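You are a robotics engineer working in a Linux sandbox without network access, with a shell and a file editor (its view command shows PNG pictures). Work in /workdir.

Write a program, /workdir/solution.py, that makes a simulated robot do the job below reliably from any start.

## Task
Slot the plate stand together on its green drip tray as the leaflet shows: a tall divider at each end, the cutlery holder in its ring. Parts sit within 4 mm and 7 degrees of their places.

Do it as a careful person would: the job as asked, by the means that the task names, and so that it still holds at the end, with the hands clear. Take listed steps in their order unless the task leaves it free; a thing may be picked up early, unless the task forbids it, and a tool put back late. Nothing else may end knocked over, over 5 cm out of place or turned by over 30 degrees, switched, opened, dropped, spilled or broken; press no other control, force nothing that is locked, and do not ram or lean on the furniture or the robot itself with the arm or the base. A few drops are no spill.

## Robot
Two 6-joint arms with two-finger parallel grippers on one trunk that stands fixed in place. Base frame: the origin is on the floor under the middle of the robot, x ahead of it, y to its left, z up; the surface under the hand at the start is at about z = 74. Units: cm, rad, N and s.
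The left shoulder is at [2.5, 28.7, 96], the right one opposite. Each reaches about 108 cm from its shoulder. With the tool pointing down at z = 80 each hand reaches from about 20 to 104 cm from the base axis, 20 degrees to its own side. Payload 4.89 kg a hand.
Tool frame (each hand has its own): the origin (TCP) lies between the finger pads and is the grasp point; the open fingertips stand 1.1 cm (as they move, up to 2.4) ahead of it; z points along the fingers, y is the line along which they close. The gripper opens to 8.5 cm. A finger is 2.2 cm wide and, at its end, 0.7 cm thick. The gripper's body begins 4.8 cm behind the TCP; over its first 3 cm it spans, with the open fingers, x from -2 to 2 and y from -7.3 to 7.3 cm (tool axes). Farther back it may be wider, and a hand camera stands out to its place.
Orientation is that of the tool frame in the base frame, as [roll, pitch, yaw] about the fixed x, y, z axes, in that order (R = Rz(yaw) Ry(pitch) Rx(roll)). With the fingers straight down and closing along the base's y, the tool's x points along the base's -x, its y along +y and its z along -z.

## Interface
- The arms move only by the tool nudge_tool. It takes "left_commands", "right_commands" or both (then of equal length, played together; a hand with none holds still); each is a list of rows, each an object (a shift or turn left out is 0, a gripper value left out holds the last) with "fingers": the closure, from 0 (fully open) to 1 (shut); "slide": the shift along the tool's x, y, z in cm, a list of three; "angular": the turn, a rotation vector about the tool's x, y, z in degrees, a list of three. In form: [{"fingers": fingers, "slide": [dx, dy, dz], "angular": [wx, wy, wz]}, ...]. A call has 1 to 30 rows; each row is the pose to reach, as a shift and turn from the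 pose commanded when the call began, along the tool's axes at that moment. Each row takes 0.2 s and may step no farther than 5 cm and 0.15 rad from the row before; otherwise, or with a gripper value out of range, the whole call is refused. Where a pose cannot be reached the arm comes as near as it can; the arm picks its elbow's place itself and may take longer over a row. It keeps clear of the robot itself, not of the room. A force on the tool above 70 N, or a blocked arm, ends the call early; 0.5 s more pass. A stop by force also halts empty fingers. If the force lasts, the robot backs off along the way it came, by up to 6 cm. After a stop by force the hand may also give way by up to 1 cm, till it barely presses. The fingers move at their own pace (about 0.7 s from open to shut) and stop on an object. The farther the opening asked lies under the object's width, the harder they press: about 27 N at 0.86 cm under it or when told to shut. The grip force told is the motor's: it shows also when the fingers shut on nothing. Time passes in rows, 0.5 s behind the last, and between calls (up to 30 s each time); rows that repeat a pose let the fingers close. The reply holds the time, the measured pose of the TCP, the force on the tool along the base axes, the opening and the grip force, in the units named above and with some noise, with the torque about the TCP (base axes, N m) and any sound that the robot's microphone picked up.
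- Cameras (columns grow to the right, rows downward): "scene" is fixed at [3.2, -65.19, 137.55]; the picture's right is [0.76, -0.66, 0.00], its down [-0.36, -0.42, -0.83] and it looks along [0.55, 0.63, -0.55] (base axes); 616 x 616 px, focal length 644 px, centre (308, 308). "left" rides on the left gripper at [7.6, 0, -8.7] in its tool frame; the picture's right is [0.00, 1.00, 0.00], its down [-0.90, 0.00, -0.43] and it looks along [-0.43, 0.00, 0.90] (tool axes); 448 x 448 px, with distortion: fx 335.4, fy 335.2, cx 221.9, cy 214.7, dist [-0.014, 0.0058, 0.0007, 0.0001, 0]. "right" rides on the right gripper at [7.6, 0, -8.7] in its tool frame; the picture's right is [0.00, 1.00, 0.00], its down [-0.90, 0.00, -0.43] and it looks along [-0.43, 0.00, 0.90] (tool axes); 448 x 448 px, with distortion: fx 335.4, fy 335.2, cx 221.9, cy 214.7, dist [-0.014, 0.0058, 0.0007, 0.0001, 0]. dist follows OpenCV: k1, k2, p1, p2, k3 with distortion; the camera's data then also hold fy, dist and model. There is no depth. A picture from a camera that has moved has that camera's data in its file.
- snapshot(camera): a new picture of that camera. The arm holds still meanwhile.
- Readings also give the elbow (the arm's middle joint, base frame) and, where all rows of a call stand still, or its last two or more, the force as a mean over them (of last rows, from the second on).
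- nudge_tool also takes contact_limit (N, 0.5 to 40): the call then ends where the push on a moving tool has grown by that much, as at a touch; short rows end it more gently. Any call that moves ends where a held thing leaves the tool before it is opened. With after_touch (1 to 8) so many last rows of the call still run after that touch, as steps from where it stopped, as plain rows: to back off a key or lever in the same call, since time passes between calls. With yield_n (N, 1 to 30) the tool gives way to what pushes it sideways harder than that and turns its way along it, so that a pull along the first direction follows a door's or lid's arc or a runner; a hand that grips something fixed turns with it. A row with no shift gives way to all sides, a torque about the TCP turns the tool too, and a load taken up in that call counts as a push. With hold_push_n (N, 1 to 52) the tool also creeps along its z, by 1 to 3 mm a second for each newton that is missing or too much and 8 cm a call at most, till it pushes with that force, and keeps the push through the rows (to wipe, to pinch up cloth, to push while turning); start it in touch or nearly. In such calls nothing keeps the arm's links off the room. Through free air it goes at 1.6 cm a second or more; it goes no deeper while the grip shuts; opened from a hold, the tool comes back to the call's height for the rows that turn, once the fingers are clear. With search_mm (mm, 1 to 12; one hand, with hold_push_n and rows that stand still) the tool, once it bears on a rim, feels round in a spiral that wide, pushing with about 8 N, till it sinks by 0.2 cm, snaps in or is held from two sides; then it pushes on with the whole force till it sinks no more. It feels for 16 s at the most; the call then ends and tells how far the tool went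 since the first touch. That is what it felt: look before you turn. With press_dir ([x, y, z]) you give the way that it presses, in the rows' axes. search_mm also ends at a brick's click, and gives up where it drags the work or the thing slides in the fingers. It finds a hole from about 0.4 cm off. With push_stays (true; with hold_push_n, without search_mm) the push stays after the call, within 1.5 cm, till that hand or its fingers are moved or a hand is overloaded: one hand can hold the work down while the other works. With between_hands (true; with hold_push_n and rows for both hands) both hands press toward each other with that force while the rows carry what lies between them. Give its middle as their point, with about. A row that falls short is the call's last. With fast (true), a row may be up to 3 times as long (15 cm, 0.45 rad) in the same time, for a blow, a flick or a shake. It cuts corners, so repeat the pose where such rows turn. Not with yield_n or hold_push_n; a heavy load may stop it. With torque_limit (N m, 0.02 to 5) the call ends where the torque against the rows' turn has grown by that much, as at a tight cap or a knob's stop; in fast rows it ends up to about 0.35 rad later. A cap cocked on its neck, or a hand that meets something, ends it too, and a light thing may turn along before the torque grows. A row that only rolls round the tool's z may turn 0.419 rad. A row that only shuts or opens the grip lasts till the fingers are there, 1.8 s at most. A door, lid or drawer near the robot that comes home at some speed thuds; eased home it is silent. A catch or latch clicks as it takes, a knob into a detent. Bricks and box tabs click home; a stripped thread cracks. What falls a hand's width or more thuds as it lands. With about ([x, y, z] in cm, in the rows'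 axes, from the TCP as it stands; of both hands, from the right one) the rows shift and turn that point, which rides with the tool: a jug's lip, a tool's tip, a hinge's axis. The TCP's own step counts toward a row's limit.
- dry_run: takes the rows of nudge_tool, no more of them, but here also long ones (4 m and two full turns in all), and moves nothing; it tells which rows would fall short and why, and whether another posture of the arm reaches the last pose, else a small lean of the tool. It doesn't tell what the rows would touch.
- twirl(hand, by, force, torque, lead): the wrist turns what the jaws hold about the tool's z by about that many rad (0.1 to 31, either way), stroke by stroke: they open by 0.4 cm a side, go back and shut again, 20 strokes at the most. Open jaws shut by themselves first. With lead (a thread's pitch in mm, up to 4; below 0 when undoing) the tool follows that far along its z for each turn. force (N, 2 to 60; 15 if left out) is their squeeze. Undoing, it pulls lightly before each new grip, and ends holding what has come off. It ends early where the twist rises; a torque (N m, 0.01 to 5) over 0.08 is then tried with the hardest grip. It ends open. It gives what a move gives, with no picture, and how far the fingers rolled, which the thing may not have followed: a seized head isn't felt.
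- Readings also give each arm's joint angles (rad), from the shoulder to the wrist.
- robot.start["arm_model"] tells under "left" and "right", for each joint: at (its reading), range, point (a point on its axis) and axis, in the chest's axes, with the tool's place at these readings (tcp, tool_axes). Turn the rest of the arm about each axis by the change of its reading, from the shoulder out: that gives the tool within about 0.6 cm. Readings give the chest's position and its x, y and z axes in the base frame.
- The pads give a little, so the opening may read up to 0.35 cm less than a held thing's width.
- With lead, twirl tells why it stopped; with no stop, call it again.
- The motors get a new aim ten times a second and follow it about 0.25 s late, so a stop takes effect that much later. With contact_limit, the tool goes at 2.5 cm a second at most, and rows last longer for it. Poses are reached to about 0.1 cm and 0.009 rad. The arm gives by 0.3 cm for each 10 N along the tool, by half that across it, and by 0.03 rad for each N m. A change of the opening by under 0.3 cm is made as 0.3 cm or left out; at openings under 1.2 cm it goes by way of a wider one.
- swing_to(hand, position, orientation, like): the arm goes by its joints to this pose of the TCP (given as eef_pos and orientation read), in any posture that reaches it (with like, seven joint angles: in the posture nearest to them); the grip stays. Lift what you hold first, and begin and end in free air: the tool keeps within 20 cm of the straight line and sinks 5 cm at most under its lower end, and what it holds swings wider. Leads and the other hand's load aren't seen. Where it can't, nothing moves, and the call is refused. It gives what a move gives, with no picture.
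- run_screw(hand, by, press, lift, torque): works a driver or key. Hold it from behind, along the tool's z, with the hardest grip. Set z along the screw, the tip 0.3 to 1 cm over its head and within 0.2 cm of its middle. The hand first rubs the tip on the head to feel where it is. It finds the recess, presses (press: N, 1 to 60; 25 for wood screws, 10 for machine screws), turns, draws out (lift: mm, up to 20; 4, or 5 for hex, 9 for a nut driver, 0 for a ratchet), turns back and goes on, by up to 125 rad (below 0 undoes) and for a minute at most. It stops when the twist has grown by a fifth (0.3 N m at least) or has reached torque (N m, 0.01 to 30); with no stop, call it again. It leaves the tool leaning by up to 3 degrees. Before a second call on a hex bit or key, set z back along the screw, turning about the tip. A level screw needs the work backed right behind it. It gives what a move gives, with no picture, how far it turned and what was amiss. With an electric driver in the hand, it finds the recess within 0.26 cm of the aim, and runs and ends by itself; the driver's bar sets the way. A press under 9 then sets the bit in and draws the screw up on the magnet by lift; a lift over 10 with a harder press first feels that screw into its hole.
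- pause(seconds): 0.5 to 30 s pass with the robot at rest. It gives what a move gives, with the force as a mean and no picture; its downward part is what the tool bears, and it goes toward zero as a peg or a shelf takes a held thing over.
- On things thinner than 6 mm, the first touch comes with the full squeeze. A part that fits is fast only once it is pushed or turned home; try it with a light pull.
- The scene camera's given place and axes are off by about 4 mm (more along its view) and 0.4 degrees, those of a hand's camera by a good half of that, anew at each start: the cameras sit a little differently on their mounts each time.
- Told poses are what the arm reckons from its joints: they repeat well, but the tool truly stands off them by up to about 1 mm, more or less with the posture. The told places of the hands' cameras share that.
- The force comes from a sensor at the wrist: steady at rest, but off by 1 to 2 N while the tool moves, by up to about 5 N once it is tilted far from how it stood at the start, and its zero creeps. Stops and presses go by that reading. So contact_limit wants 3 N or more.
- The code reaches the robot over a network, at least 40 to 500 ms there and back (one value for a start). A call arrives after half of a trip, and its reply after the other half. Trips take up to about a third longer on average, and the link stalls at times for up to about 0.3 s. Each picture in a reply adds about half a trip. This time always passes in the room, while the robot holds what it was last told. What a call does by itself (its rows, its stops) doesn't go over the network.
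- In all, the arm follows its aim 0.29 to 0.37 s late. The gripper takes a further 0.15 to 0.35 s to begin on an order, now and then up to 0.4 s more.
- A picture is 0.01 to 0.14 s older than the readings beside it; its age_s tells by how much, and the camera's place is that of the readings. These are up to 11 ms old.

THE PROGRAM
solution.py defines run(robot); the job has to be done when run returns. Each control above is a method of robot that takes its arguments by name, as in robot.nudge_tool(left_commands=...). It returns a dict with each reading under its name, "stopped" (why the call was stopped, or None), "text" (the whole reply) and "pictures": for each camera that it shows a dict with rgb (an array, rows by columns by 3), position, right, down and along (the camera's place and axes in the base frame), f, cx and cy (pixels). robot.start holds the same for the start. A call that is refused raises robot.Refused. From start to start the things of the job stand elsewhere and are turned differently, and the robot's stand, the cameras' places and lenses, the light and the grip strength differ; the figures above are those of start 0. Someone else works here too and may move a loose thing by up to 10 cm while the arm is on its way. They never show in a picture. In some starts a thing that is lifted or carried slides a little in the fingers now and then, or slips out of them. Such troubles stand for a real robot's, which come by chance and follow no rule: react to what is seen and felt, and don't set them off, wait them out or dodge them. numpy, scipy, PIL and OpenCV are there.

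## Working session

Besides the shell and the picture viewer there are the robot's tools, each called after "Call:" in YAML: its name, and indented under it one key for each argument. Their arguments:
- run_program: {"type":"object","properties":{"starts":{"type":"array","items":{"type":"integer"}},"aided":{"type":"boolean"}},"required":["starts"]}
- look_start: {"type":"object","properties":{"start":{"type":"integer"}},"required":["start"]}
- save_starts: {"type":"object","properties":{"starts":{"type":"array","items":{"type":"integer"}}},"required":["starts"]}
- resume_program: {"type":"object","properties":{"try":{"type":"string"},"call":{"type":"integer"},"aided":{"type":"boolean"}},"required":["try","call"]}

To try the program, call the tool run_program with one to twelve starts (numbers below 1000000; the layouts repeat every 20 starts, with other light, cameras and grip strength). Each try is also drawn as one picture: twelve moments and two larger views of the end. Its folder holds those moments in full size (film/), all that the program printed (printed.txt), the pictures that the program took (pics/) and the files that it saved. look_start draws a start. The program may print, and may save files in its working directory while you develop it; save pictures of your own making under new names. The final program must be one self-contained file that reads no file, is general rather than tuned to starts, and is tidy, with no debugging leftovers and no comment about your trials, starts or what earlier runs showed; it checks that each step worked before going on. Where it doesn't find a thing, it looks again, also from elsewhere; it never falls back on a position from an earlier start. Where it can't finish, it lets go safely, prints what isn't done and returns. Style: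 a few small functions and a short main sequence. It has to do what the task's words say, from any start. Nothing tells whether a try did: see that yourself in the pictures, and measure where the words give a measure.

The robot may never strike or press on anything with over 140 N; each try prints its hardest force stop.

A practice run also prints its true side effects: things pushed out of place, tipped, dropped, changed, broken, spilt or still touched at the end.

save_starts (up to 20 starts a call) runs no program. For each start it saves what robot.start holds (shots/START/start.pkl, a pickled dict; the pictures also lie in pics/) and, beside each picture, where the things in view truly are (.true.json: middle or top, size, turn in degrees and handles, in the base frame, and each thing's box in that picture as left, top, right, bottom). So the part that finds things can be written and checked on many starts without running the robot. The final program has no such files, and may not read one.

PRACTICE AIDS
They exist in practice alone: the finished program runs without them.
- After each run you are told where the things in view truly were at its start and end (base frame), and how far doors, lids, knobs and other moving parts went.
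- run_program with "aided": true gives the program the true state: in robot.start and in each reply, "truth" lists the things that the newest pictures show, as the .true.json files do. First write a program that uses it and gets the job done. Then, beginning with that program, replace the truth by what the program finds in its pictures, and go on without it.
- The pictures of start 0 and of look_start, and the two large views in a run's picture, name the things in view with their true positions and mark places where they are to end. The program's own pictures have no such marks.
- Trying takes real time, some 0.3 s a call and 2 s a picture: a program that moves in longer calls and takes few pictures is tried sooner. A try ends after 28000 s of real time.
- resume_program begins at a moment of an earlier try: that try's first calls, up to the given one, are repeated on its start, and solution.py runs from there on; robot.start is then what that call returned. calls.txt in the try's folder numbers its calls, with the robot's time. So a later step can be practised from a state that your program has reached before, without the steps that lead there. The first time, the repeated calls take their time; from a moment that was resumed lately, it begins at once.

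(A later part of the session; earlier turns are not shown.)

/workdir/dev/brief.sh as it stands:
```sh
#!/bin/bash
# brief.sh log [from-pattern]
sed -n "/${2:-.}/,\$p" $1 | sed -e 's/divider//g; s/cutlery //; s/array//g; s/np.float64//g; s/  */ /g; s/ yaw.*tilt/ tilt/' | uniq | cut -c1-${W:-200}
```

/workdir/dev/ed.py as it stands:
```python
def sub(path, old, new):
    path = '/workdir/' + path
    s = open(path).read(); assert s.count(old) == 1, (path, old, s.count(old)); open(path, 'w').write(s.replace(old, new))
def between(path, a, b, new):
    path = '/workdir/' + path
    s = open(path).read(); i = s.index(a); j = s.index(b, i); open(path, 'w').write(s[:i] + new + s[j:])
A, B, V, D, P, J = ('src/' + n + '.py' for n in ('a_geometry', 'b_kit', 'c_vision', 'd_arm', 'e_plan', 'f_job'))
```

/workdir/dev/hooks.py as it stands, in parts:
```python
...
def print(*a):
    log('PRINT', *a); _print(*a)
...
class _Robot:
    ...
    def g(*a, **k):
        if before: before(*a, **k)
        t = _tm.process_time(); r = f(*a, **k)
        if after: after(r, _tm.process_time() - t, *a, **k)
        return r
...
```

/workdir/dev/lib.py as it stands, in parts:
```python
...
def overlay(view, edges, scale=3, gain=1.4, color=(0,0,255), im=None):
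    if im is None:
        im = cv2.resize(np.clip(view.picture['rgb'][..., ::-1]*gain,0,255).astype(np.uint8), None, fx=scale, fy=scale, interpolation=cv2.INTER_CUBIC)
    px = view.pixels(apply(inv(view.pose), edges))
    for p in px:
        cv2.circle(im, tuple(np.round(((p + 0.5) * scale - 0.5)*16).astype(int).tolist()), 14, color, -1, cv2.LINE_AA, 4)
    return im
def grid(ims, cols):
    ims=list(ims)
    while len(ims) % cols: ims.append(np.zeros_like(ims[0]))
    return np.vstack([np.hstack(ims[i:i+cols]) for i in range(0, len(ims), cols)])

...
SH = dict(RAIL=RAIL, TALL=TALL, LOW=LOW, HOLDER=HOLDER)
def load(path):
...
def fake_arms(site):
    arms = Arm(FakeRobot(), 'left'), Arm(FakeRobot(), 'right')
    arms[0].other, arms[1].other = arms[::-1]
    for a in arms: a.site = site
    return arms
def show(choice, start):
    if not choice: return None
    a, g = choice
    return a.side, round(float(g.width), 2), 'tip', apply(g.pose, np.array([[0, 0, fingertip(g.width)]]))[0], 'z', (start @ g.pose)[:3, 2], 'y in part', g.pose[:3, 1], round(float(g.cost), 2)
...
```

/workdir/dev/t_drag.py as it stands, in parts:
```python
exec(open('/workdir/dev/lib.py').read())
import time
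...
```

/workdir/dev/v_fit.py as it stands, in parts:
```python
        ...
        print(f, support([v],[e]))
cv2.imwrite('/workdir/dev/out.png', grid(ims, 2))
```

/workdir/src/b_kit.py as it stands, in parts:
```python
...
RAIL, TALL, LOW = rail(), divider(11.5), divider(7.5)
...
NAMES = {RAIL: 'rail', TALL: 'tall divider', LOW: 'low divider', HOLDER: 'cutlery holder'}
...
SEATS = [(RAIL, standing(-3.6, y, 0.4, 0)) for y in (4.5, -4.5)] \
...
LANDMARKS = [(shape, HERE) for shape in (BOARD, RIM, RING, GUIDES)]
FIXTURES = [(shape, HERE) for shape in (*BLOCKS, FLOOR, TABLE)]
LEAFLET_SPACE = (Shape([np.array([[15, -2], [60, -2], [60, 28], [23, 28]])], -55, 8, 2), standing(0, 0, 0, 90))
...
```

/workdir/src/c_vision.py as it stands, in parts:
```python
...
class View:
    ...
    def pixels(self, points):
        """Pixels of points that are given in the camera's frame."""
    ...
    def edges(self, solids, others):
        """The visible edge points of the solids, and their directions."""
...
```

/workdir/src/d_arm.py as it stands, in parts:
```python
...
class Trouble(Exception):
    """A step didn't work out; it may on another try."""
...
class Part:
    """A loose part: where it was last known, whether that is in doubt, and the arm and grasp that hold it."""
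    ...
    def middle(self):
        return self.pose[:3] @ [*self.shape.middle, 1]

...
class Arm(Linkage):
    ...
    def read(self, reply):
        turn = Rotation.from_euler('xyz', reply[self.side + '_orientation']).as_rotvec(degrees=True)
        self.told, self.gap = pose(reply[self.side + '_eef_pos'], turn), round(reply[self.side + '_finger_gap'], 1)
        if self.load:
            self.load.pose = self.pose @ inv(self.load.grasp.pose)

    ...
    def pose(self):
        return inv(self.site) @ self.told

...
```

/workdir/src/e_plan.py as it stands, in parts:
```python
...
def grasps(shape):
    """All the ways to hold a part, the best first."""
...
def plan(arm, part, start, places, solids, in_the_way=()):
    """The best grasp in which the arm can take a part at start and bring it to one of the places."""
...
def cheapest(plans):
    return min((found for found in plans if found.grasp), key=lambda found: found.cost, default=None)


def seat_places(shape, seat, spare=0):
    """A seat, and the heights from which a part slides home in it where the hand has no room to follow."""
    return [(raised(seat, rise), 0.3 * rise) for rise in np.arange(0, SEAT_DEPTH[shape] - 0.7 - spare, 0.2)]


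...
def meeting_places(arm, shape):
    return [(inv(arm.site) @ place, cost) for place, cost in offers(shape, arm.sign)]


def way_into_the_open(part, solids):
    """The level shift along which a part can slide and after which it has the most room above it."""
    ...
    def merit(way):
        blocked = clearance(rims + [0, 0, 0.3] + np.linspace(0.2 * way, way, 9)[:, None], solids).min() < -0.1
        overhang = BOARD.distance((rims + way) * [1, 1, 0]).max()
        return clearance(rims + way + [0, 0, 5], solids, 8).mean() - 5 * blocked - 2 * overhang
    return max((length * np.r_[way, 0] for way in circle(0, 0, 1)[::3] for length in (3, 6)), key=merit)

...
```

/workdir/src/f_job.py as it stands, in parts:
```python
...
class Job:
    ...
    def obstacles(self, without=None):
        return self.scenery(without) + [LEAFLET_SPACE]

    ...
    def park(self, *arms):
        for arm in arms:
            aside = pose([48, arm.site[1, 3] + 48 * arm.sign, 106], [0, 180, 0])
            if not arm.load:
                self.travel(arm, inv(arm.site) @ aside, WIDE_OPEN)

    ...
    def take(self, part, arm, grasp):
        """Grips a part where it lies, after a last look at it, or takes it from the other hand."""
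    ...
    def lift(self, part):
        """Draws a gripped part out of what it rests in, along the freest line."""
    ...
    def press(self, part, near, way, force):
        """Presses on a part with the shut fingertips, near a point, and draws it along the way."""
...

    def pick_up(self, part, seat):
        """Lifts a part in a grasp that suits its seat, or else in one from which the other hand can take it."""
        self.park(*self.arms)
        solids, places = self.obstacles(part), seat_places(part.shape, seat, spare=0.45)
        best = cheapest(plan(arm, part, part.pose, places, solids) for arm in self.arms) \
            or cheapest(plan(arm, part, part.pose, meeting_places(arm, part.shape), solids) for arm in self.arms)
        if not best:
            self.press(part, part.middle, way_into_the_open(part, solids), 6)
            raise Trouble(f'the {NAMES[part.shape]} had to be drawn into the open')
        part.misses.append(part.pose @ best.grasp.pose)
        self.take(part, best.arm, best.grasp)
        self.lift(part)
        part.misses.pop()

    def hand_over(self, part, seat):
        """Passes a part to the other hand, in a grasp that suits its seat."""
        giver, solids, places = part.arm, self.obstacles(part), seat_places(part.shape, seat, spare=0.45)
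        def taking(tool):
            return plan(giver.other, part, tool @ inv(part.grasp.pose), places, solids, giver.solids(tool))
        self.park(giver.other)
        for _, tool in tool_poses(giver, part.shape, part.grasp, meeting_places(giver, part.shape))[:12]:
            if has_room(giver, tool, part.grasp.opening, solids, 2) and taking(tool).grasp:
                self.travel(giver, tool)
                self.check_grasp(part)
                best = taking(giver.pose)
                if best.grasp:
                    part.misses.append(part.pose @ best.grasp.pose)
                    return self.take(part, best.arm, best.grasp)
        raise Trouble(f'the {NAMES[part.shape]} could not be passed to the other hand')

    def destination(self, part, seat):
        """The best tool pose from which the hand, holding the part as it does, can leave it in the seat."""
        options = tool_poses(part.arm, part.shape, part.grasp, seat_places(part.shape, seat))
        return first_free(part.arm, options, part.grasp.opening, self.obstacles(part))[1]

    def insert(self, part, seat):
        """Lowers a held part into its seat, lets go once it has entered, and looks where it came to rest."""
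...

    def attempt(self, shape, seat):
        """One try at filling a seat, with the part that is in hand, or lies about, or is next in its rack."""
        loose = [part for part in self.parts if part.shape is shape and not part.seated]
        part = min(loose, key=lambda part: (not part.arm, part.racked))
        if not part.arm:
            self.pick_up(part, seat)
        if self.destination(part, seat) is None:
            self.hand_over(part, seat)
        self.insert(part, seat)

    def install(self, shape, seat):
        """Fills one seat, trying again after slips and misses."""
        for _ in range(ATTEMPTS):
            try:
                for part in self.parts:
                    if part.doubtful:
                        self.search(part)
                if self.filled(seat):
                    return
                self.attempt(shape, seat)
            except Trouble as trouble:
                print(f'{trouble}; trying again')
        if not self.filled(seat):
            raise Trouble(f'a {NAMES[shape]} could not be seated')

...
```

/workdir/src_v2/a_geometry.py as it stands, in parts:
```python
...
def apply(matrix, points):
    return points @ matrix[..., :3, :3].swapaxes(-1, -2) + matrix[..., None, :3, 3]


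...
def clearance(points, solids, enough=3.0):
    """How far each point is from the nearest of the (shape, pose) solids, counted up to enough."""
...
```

```bash
cd /workdir; for s in 32 31; do echo == $s; grep "DROP low\|detect low\|PRESS\|take low.*w [2-9]" runs/019_start$s/log.txt | cut -c1-140 | head -14; done; echo == 22; W=230 dev/brief.sh runs/019_start22/log.txt '===== cutlery'; grep -h "hardest\|blocked\|short" runs/019_*/log.txt | cut -c1-160 | head; cat > dev/v_det.py <<'E'
exec(open('/workdir/dev/lib.py').read())
ims=[]
for f in sys.argv[1:]:
    shape, guesses, views, others, result = load(f)
    for v in views[:3]:
        im = overlay(v, v.edges([(shape, result)], others)[0], scale=2)
        px = v.pixels(apply(inv(v.pose), apply(result, shape.middle[None])))[0]
        c = np.clip((px*2).astype(int), 220, 448*2-220)
        ims.append(im[c[1]-220:c[1]+220, c[0]-220:c[0]+220])
cv2.imwrite('/workdir/dev/out.png', grid(ims, 3))
E
ls runs/019_start32/detect* | tr '\n' ' '; python dev/v_det.py $(ls runs/019_start32/detect* | sed -n '3p;$p')
```

```text
== 32
[206 494s] DROP low divider [-11.01  -1.24  15.1 ] [70. 70. 69.]
[224 528s] detect low divider 6 views [-16.07  -1.5    1.97] [ 120. -119.  -15.] ERR [-0.05  0.1  -0.13] yaw -90.0 tilt 75 3.8s
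[226 538s] PRESS low divider [-19.69  -1.52   2.92] [-0. -6.  0.] 6
[245 585s] detect low divider 6 views [-15.95  -4.57   2.71] [-123.  121.   10.] ERR [ 0.04 -0.   -0.19] yaw -180.0 tilt 90 3.6s
[246 593s] PRESS low divider [-19.7   -4.63   2.66] [-0. -6.  0.] 6
[267 643s] detect low divider 6 views [-15.95  -4.53   2.7 ] [-125.  119.   11.] ERR [ 0.06  0.09 -0.18] yaw -180.0 tilt 91 3.4s
[269 651s] PRESS low divider [-19.69  -4.71   2.66] [-0. -6.  0.] 6
[289 700s] detect low divider 6 views [-15.92  -4.52   2.73] [-125.  118.   10.] ERR [ 0.04  0.06 -0.18] yaw -180.0 tilt 91 3.5s
[291 709s] PRESS low divider [-19.66  -4.73   2.67] [-0. -6.  0.] 6
[312 759s] detect low divider 6 views [-15.91  -4.53   2.7 ] [-125.  118.   10.] ERR [ 0.03  0.05 -0.19] yaw -180.0 tilt 91 3.3s
[313 766s] PRESS low divider [-19.65  -4.74   2.65] [-0. -6.  0.] 6
[334 816s] detect low divider 6 views [-15.9   -4.53   2.72] [-125.  118.   10.] ERR [ 0.03  0.04 -0.19] yaw -180.0 tilt 91 3.4s
[335 823s] PRESS low divider [-19.65  -4.74   2.65] [-0. -6.  0.] 6
[354 870s] detect low divider 6 views [-15.92  -4.54   2.72] [-125.  118.   10.] ERR [ 0.01  0.06 -0.21] yaw -180.0 tilt 91 3.5s
== 31
[261 608s] DROP low divider [-12.69  -0.94  15.42] [69. 69. 70.]
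[277 642s] detect low divider 6 views [-16.42  -1.25   2.04] [ 118. -120.  -15.] ERR [ 0.11 -0.01 -0.18] yaw -90.0 tilt 75 4.3s
[279 652s] PRESS low divider [-20.04  -1.17   3.  ] [-0. -6.  0.] 6
[300 701s] detect low divider 6 views [-16.27  -4.54   2.71] [-121.  123.   11.] ERR [ 0.11 -0.04 -0.17] yaw -180.0 tilt 90 4.3s
[302 711s] PRESS low divider [-20.02  -4.47   2.71] [-0. -6.  0.] 6
[322 759s] detect low divider 6 views [-16.28  -4.66   2.73] [-123.  121.   10.] ERR [ 0.18 -0.03 -0.18] yaw -180.0 tilt 90 4.0s
[323 766s] PRESS low divider [-20.03  -4.7    2.7 ] [-0. -6.  0.] 6
[341 811s] detect low divider 6 views [-16.46 -10.63   2.35] [-11. -12.  89.] ERR [ 0.12  0.03 -0.1 ] yaw 91.0 tilt 105 4.1s
[342 819s] take low divider right w 7.5 tip [-2.5   3.73 -0.2 ] z [ 0.26  0.01 -0.97] posture [ 34.   8. -13. -36.] cost 5.06
[484 1145s] DROP low divider [-17.9   -0.4   15.31] [69. 70. 69.]
[499 1173s] detect low divider 6 views [-21.58  -0.91   2.53] [112. 114.  25.] ERR [ 0.05 -0.03 -0.16] yaw -90.0 tilt 65 3.8s
[500 1181s] take low divider left w 7.9 tip [-0.    0.45  0.2 ] z [ 0.42 -0.   -0.91] posture [ -7.  -3. -25. -81.] cost 5.65
== 22
[435 929s] ===== holder [13.3 0. 0.4]
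[437 936s] take holder right w 5.8 tip [0. 0. 4.55] z [-0. 0. -1.] posture [-12. -0. 0. -5.] cost 0.40
[440 941s] best holder n=1 views=1 ev=53 share=0.74 moved [-0.16 0.1 -0.02] 0.7deg ERR [ 0.01 -0.1 -0.19] tilt 0 
[444 950s] drop plan True 18.0
[447 957s] DROP holder [13.35 0.09 5.03] [ -0. -0. -60.]
[453 966s] best holder n=12 views=2 ev=25 share=0.44 moved [ 1.62 0.85 -3.37] 14.3deg ERR [ 0.99 -0.57 -0.22] tilt 11 
[455 973s] short right [0.52 0.26] posture [ -2. 0. -0. -59.] span [65.13]
[459 981s] note {'stopped': 'touch'}
[460 998s] FEEL {'the right tool went since the first touch': '[-0.34, -0.29, -0.22]'}
[461 1000s] short right [0.57 1.05] posture [ -3. 14. 3. -12.] span [71.36]
[461 1000s] PRINT the holder did not enter its seat; trying again
[467 1007s] best holder n=12 views=2 ev=60 share=0.60 moved [-0.58 -1.73 0.3 ] 11.6deg ERR [-0.09 -0.12 -0.24] tilt 13 
[474 1022s] withdraw right part at [13.27 -0.09 0.43] gap 5.7
[483 1036s] best holder n=2 views=3 ev=164 share=0.84 moved [-0. -0.09 -0.06] 0.9deg ERR [-0. -0.18 -0.23] tilt 0 
[484 1039s] PRINT The plate stand is complete.
[484 1039s] cpu 67.380326242
[165 350s]    short right [0.47 0.22] posture [-45.  -0.   0.  45.] span [49.7]
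[245 526s]    short right [3.3 0. ] posture [15.  0.  0. 75.] span [66.95]
[455 973s]    short right [0.52 0.26] posture [ -2.   0.  -0. -59.] span [65.13]
[461 1000s]    short right [0.57 1.05] posture [ -3.  14.   3. -12.] span [71.36]
[272 544s]    short right [0.43 0.36] posture [ 29.   0.   0. -30.] span [69.47]
[227 501s]    short right [0.47 0.23] posture [ 34.   0.  -0. -34.] span [68.97]
[419 902s]    short right [0.54 0.34] posture [ 3.  0.  0. 57.] span [50.23]
[250 541s]    short right [0.42 0.1 ] posture [ 31.   0.   0. -31.] span [65.77]
[282 666s]    short left [0.68 0.13] posture [-17.   0.   0. -72.] span [63.18]
[306 727s]    short left [1.45 0.11] posture [-18.  -0.   0. -72.] span [60.13]
runs/019_start32/detect_0019.pkl runs/019_start32/detect_0061.pkl runs/019_start32/detect_0224.pkl runs/019_start32/detect_0245.pkl runs/019_start32/detect_0267.pkl runs/019_start32/detect_0289.pkl runs/019_start32/detect_0312.pkl runs/019_start32/detect_0334.pkl runs/019_start32/detect_0354.pkl runs/019_start32/detect_0375.pkl runs/019_start32/detect_0397.pkl 
```

View /workdir/dev/out.png

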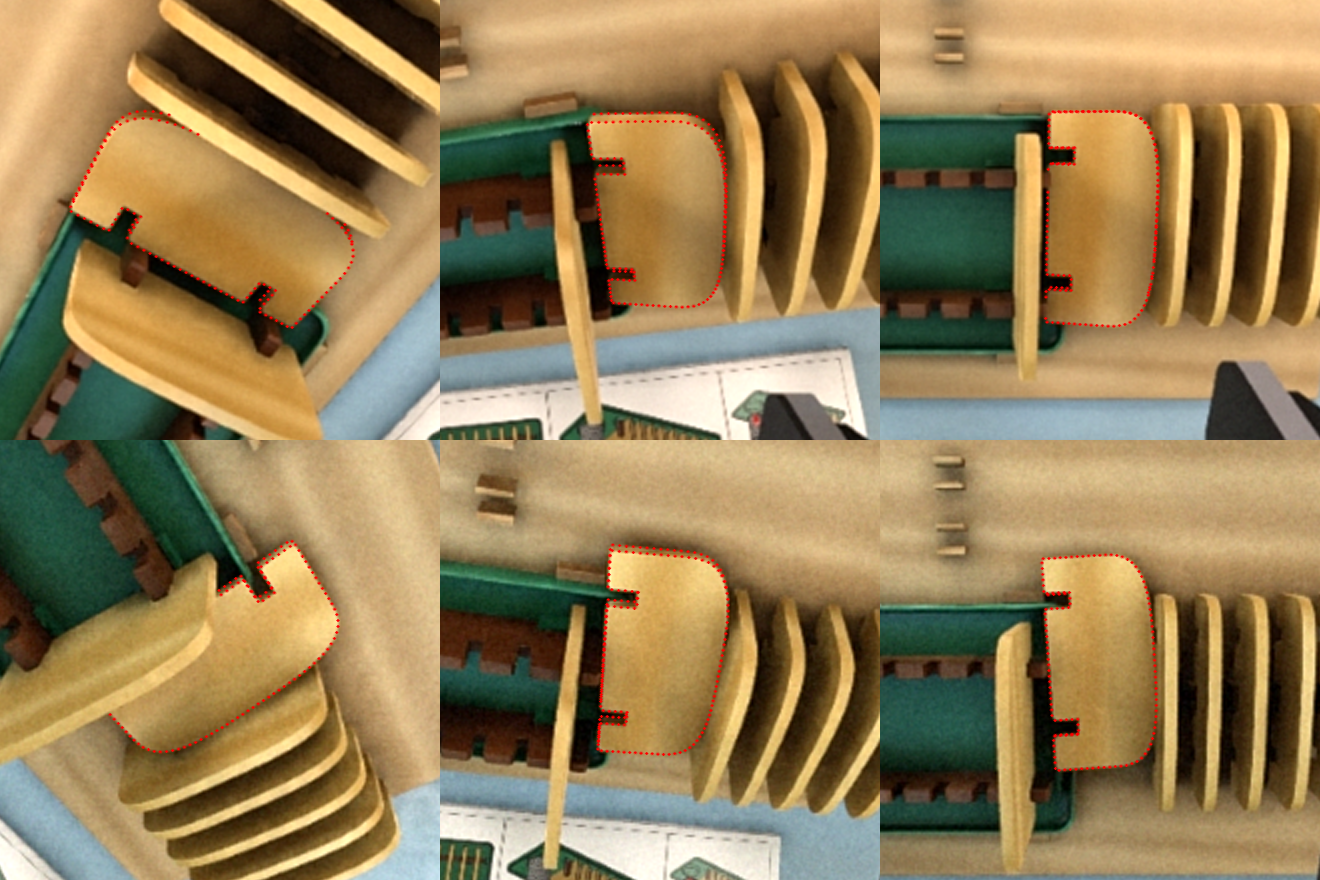

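```bash
cd /workdir; python - <<'E'
exec(open('/workdir/dev/ed.py').read())
sub(P, '''        return clearance(rims + way + [0, 0, 5], solids, 8).mean() - 5 * blocked - 2 * overhang
''', '''        in_vain = sum(norm(part.middle + way - miss[:3, 3]) < 2 for miss in part.misses)
        return clearance(rims + way + [0, 0, 5], solids, 8).mean() - 5 * blocked - 2 * overhang - 3 * in_vain
''')
between(J, '    def pick_up(self', '    def hand_over(self', '''    def approach(self, part, seat):
        """The best grasp that suits the seat, or else one from which the other hand can take the part over."""
        solids, places = self.obstacles(part), seat_places(part.shape, seat, spare=0.45)
        return cheapest(plan(arm, part, part.pose, places, solids) for arm in self.arms) \\
            or cheapest(plan(arm, part, part.pose, meeting_places(arm, part.shape), solids) for arm in self.arms)

    def pick_up(self, shape, seat):
        """Lifts a part for a seat. One that lies about comes first, but may wait if it is in nobody's way."""
        self.park(*self.arms)
        loose = sorted((part for part in self.parts if part.shape is shape and not part.seated), key=lambda part: part.racked)
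        seats = [solid for solid in SEATS if solid[0] is shape]
        for part in loose:
            best = self.approach(part, seat)
            if best:
                part.misses.append(part.pose @ best.grasp.pose)
                self.take(part, best.arm, best.grasp)
                self.lift(part)
                part.misses.clear()
                return part
            if clearance(apply(part.pose, shape.skin), seats).min() < 1:
                break
        way = way_into_the_open(loose[0], self.obstacles(loose[0]))
        loose[0].misses.append(pose(loose[0].middle + way))
        self.press(loose[0], loose[0].middle, way, 6)
        raise Trouble(f'the {NAMES[shape]} had to be drawn into the open')

''')
between(J, '    def attempt(self', '    def install(self', '''    def attempt(self, shape, seat):
        """One try at filling a seat."""
        part = self.left.load or self.right.load or self.pick_up(shape, seat)
        if self.destination(part, seat) is None:
            self.hand_over(part, seat)
        self.insert(part, seat)

''')
E
cat > /tmp/t.py <<'E'
exec(open('/workdir/dev/lib.py').read())
for f in ('runs/019_start32/detect_0224.pkl','runs/019_start32/detect_0245.pkl'):
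    d = pickle.load(open(f, 'rb'))
    shape, place = SH[d['shape']], d['result']
    arms = fake_arms(d['views'][0]['site'])
    others=[(SH[s], p) for s, p in d['others']]
    for cut in (-20,-25,-28,-40):
        solids = [(s,p) for s,p in others if not (s is LOW and cut < p[0,3] < -20)] + LANDMARKS + FIXTURES + [LEAFLET_SPACE]
        part = Part(shape, place)
        best = cheapest(plan(a, part, place, meeting_places(a, shape), solids) for a in arms)
        print(cut, best and (best.cost, show(best[1:], place)), way_into_the_open(part, solids))
print(sorted({round(g.width,2) for g in grasps(LOW)}), sum(abs(g.width-2.45)<.01 for g in grasps(LOW)))
E
python /tmp/t.py
```

```text
-20 None [-0. -6.  0.]
-25 None [-0. -6.  0.]
-28 None [-0. -6.  0.]
-40 None [-3.  0.  0.]
-20 None [-0. -6.  0.]
-25 None [-3.  -5.2  0. ]
-28 None [-3.  -5.2  0. ]
-40 None [-5.2 -3.   0. ]
[np.float64(0.8), np.float64(2.45), np.float64(6.5), np.float64(7.13), np.float64(7.45), np.float64(7.9)] 4
```

```bash
cd /workdir; ls; ls src dev runs | head -100; wc -l src/*; cat dev/build.sh
```

```text
dev
m0.png
m1.png
m2.png
m3.png
pics
runs
shots
solution.py
solution_v2_hooks.py
src
src_v1
src_v2
start0
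dev:
aided2.py
base.py
base2.py
brief.sh
build.sh
calib.py
drops.py
ed.py
hooks.py
lib.py
mont.py
out.png
rect.py
state.py
stats.py
t_drag.py
t_drops.py
t_over.py
v_det.py
v_fit.py

runs:
002_start1
003_start0
004_start0
005_start0
006_start0
007_start0
007_start1
007_start2
007_start3
007_start4
007_start5
007_start6
007_start7
008_start0
008_start1
008_start20
008_start21
008_start23
008_start24
008_start25
008_start26
008_start3
008_start33
008_start34
008_start7
009_start26
010_start0
010_start13
010_start2
010_start6
011_start5
012_start0
012_start13
012_start2
012_start6
013_start6
014_start1
014_start11
014_start3
014_start7
015_start10
015_start12
015_start14
015_start15
015_start16
015_start17
015_start4
015_start7
015_start8
015_start9
016_start12
016_start16
016_start17
016_start8
017_start40
017_start41
017_start42
017_start43
017_start44
017_start45
017_start46
017_start47
017_start48
017_start49
017_start50
017_start51
018_start8
019_start22
019_start27
019_start28
019_start29
019_start30
019_start31
019_start32
019_start35

src:
  169 src/a_geometry.py
   85 src/b_kit.py
  291 src/c_vision.py
  184 src/d_arm.py
  149 src/e_plan.py
  296 src/f_job.py
 1174 total
#!/bin/bash
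cd /workdir; cat src/*.py > solution.py
for f in "$@"; do cat dev/$f.py >> solution.py; done
python -c "import ast;ast.parse(open('/workdir/solution.py').read())"; wc -l solution.py
```

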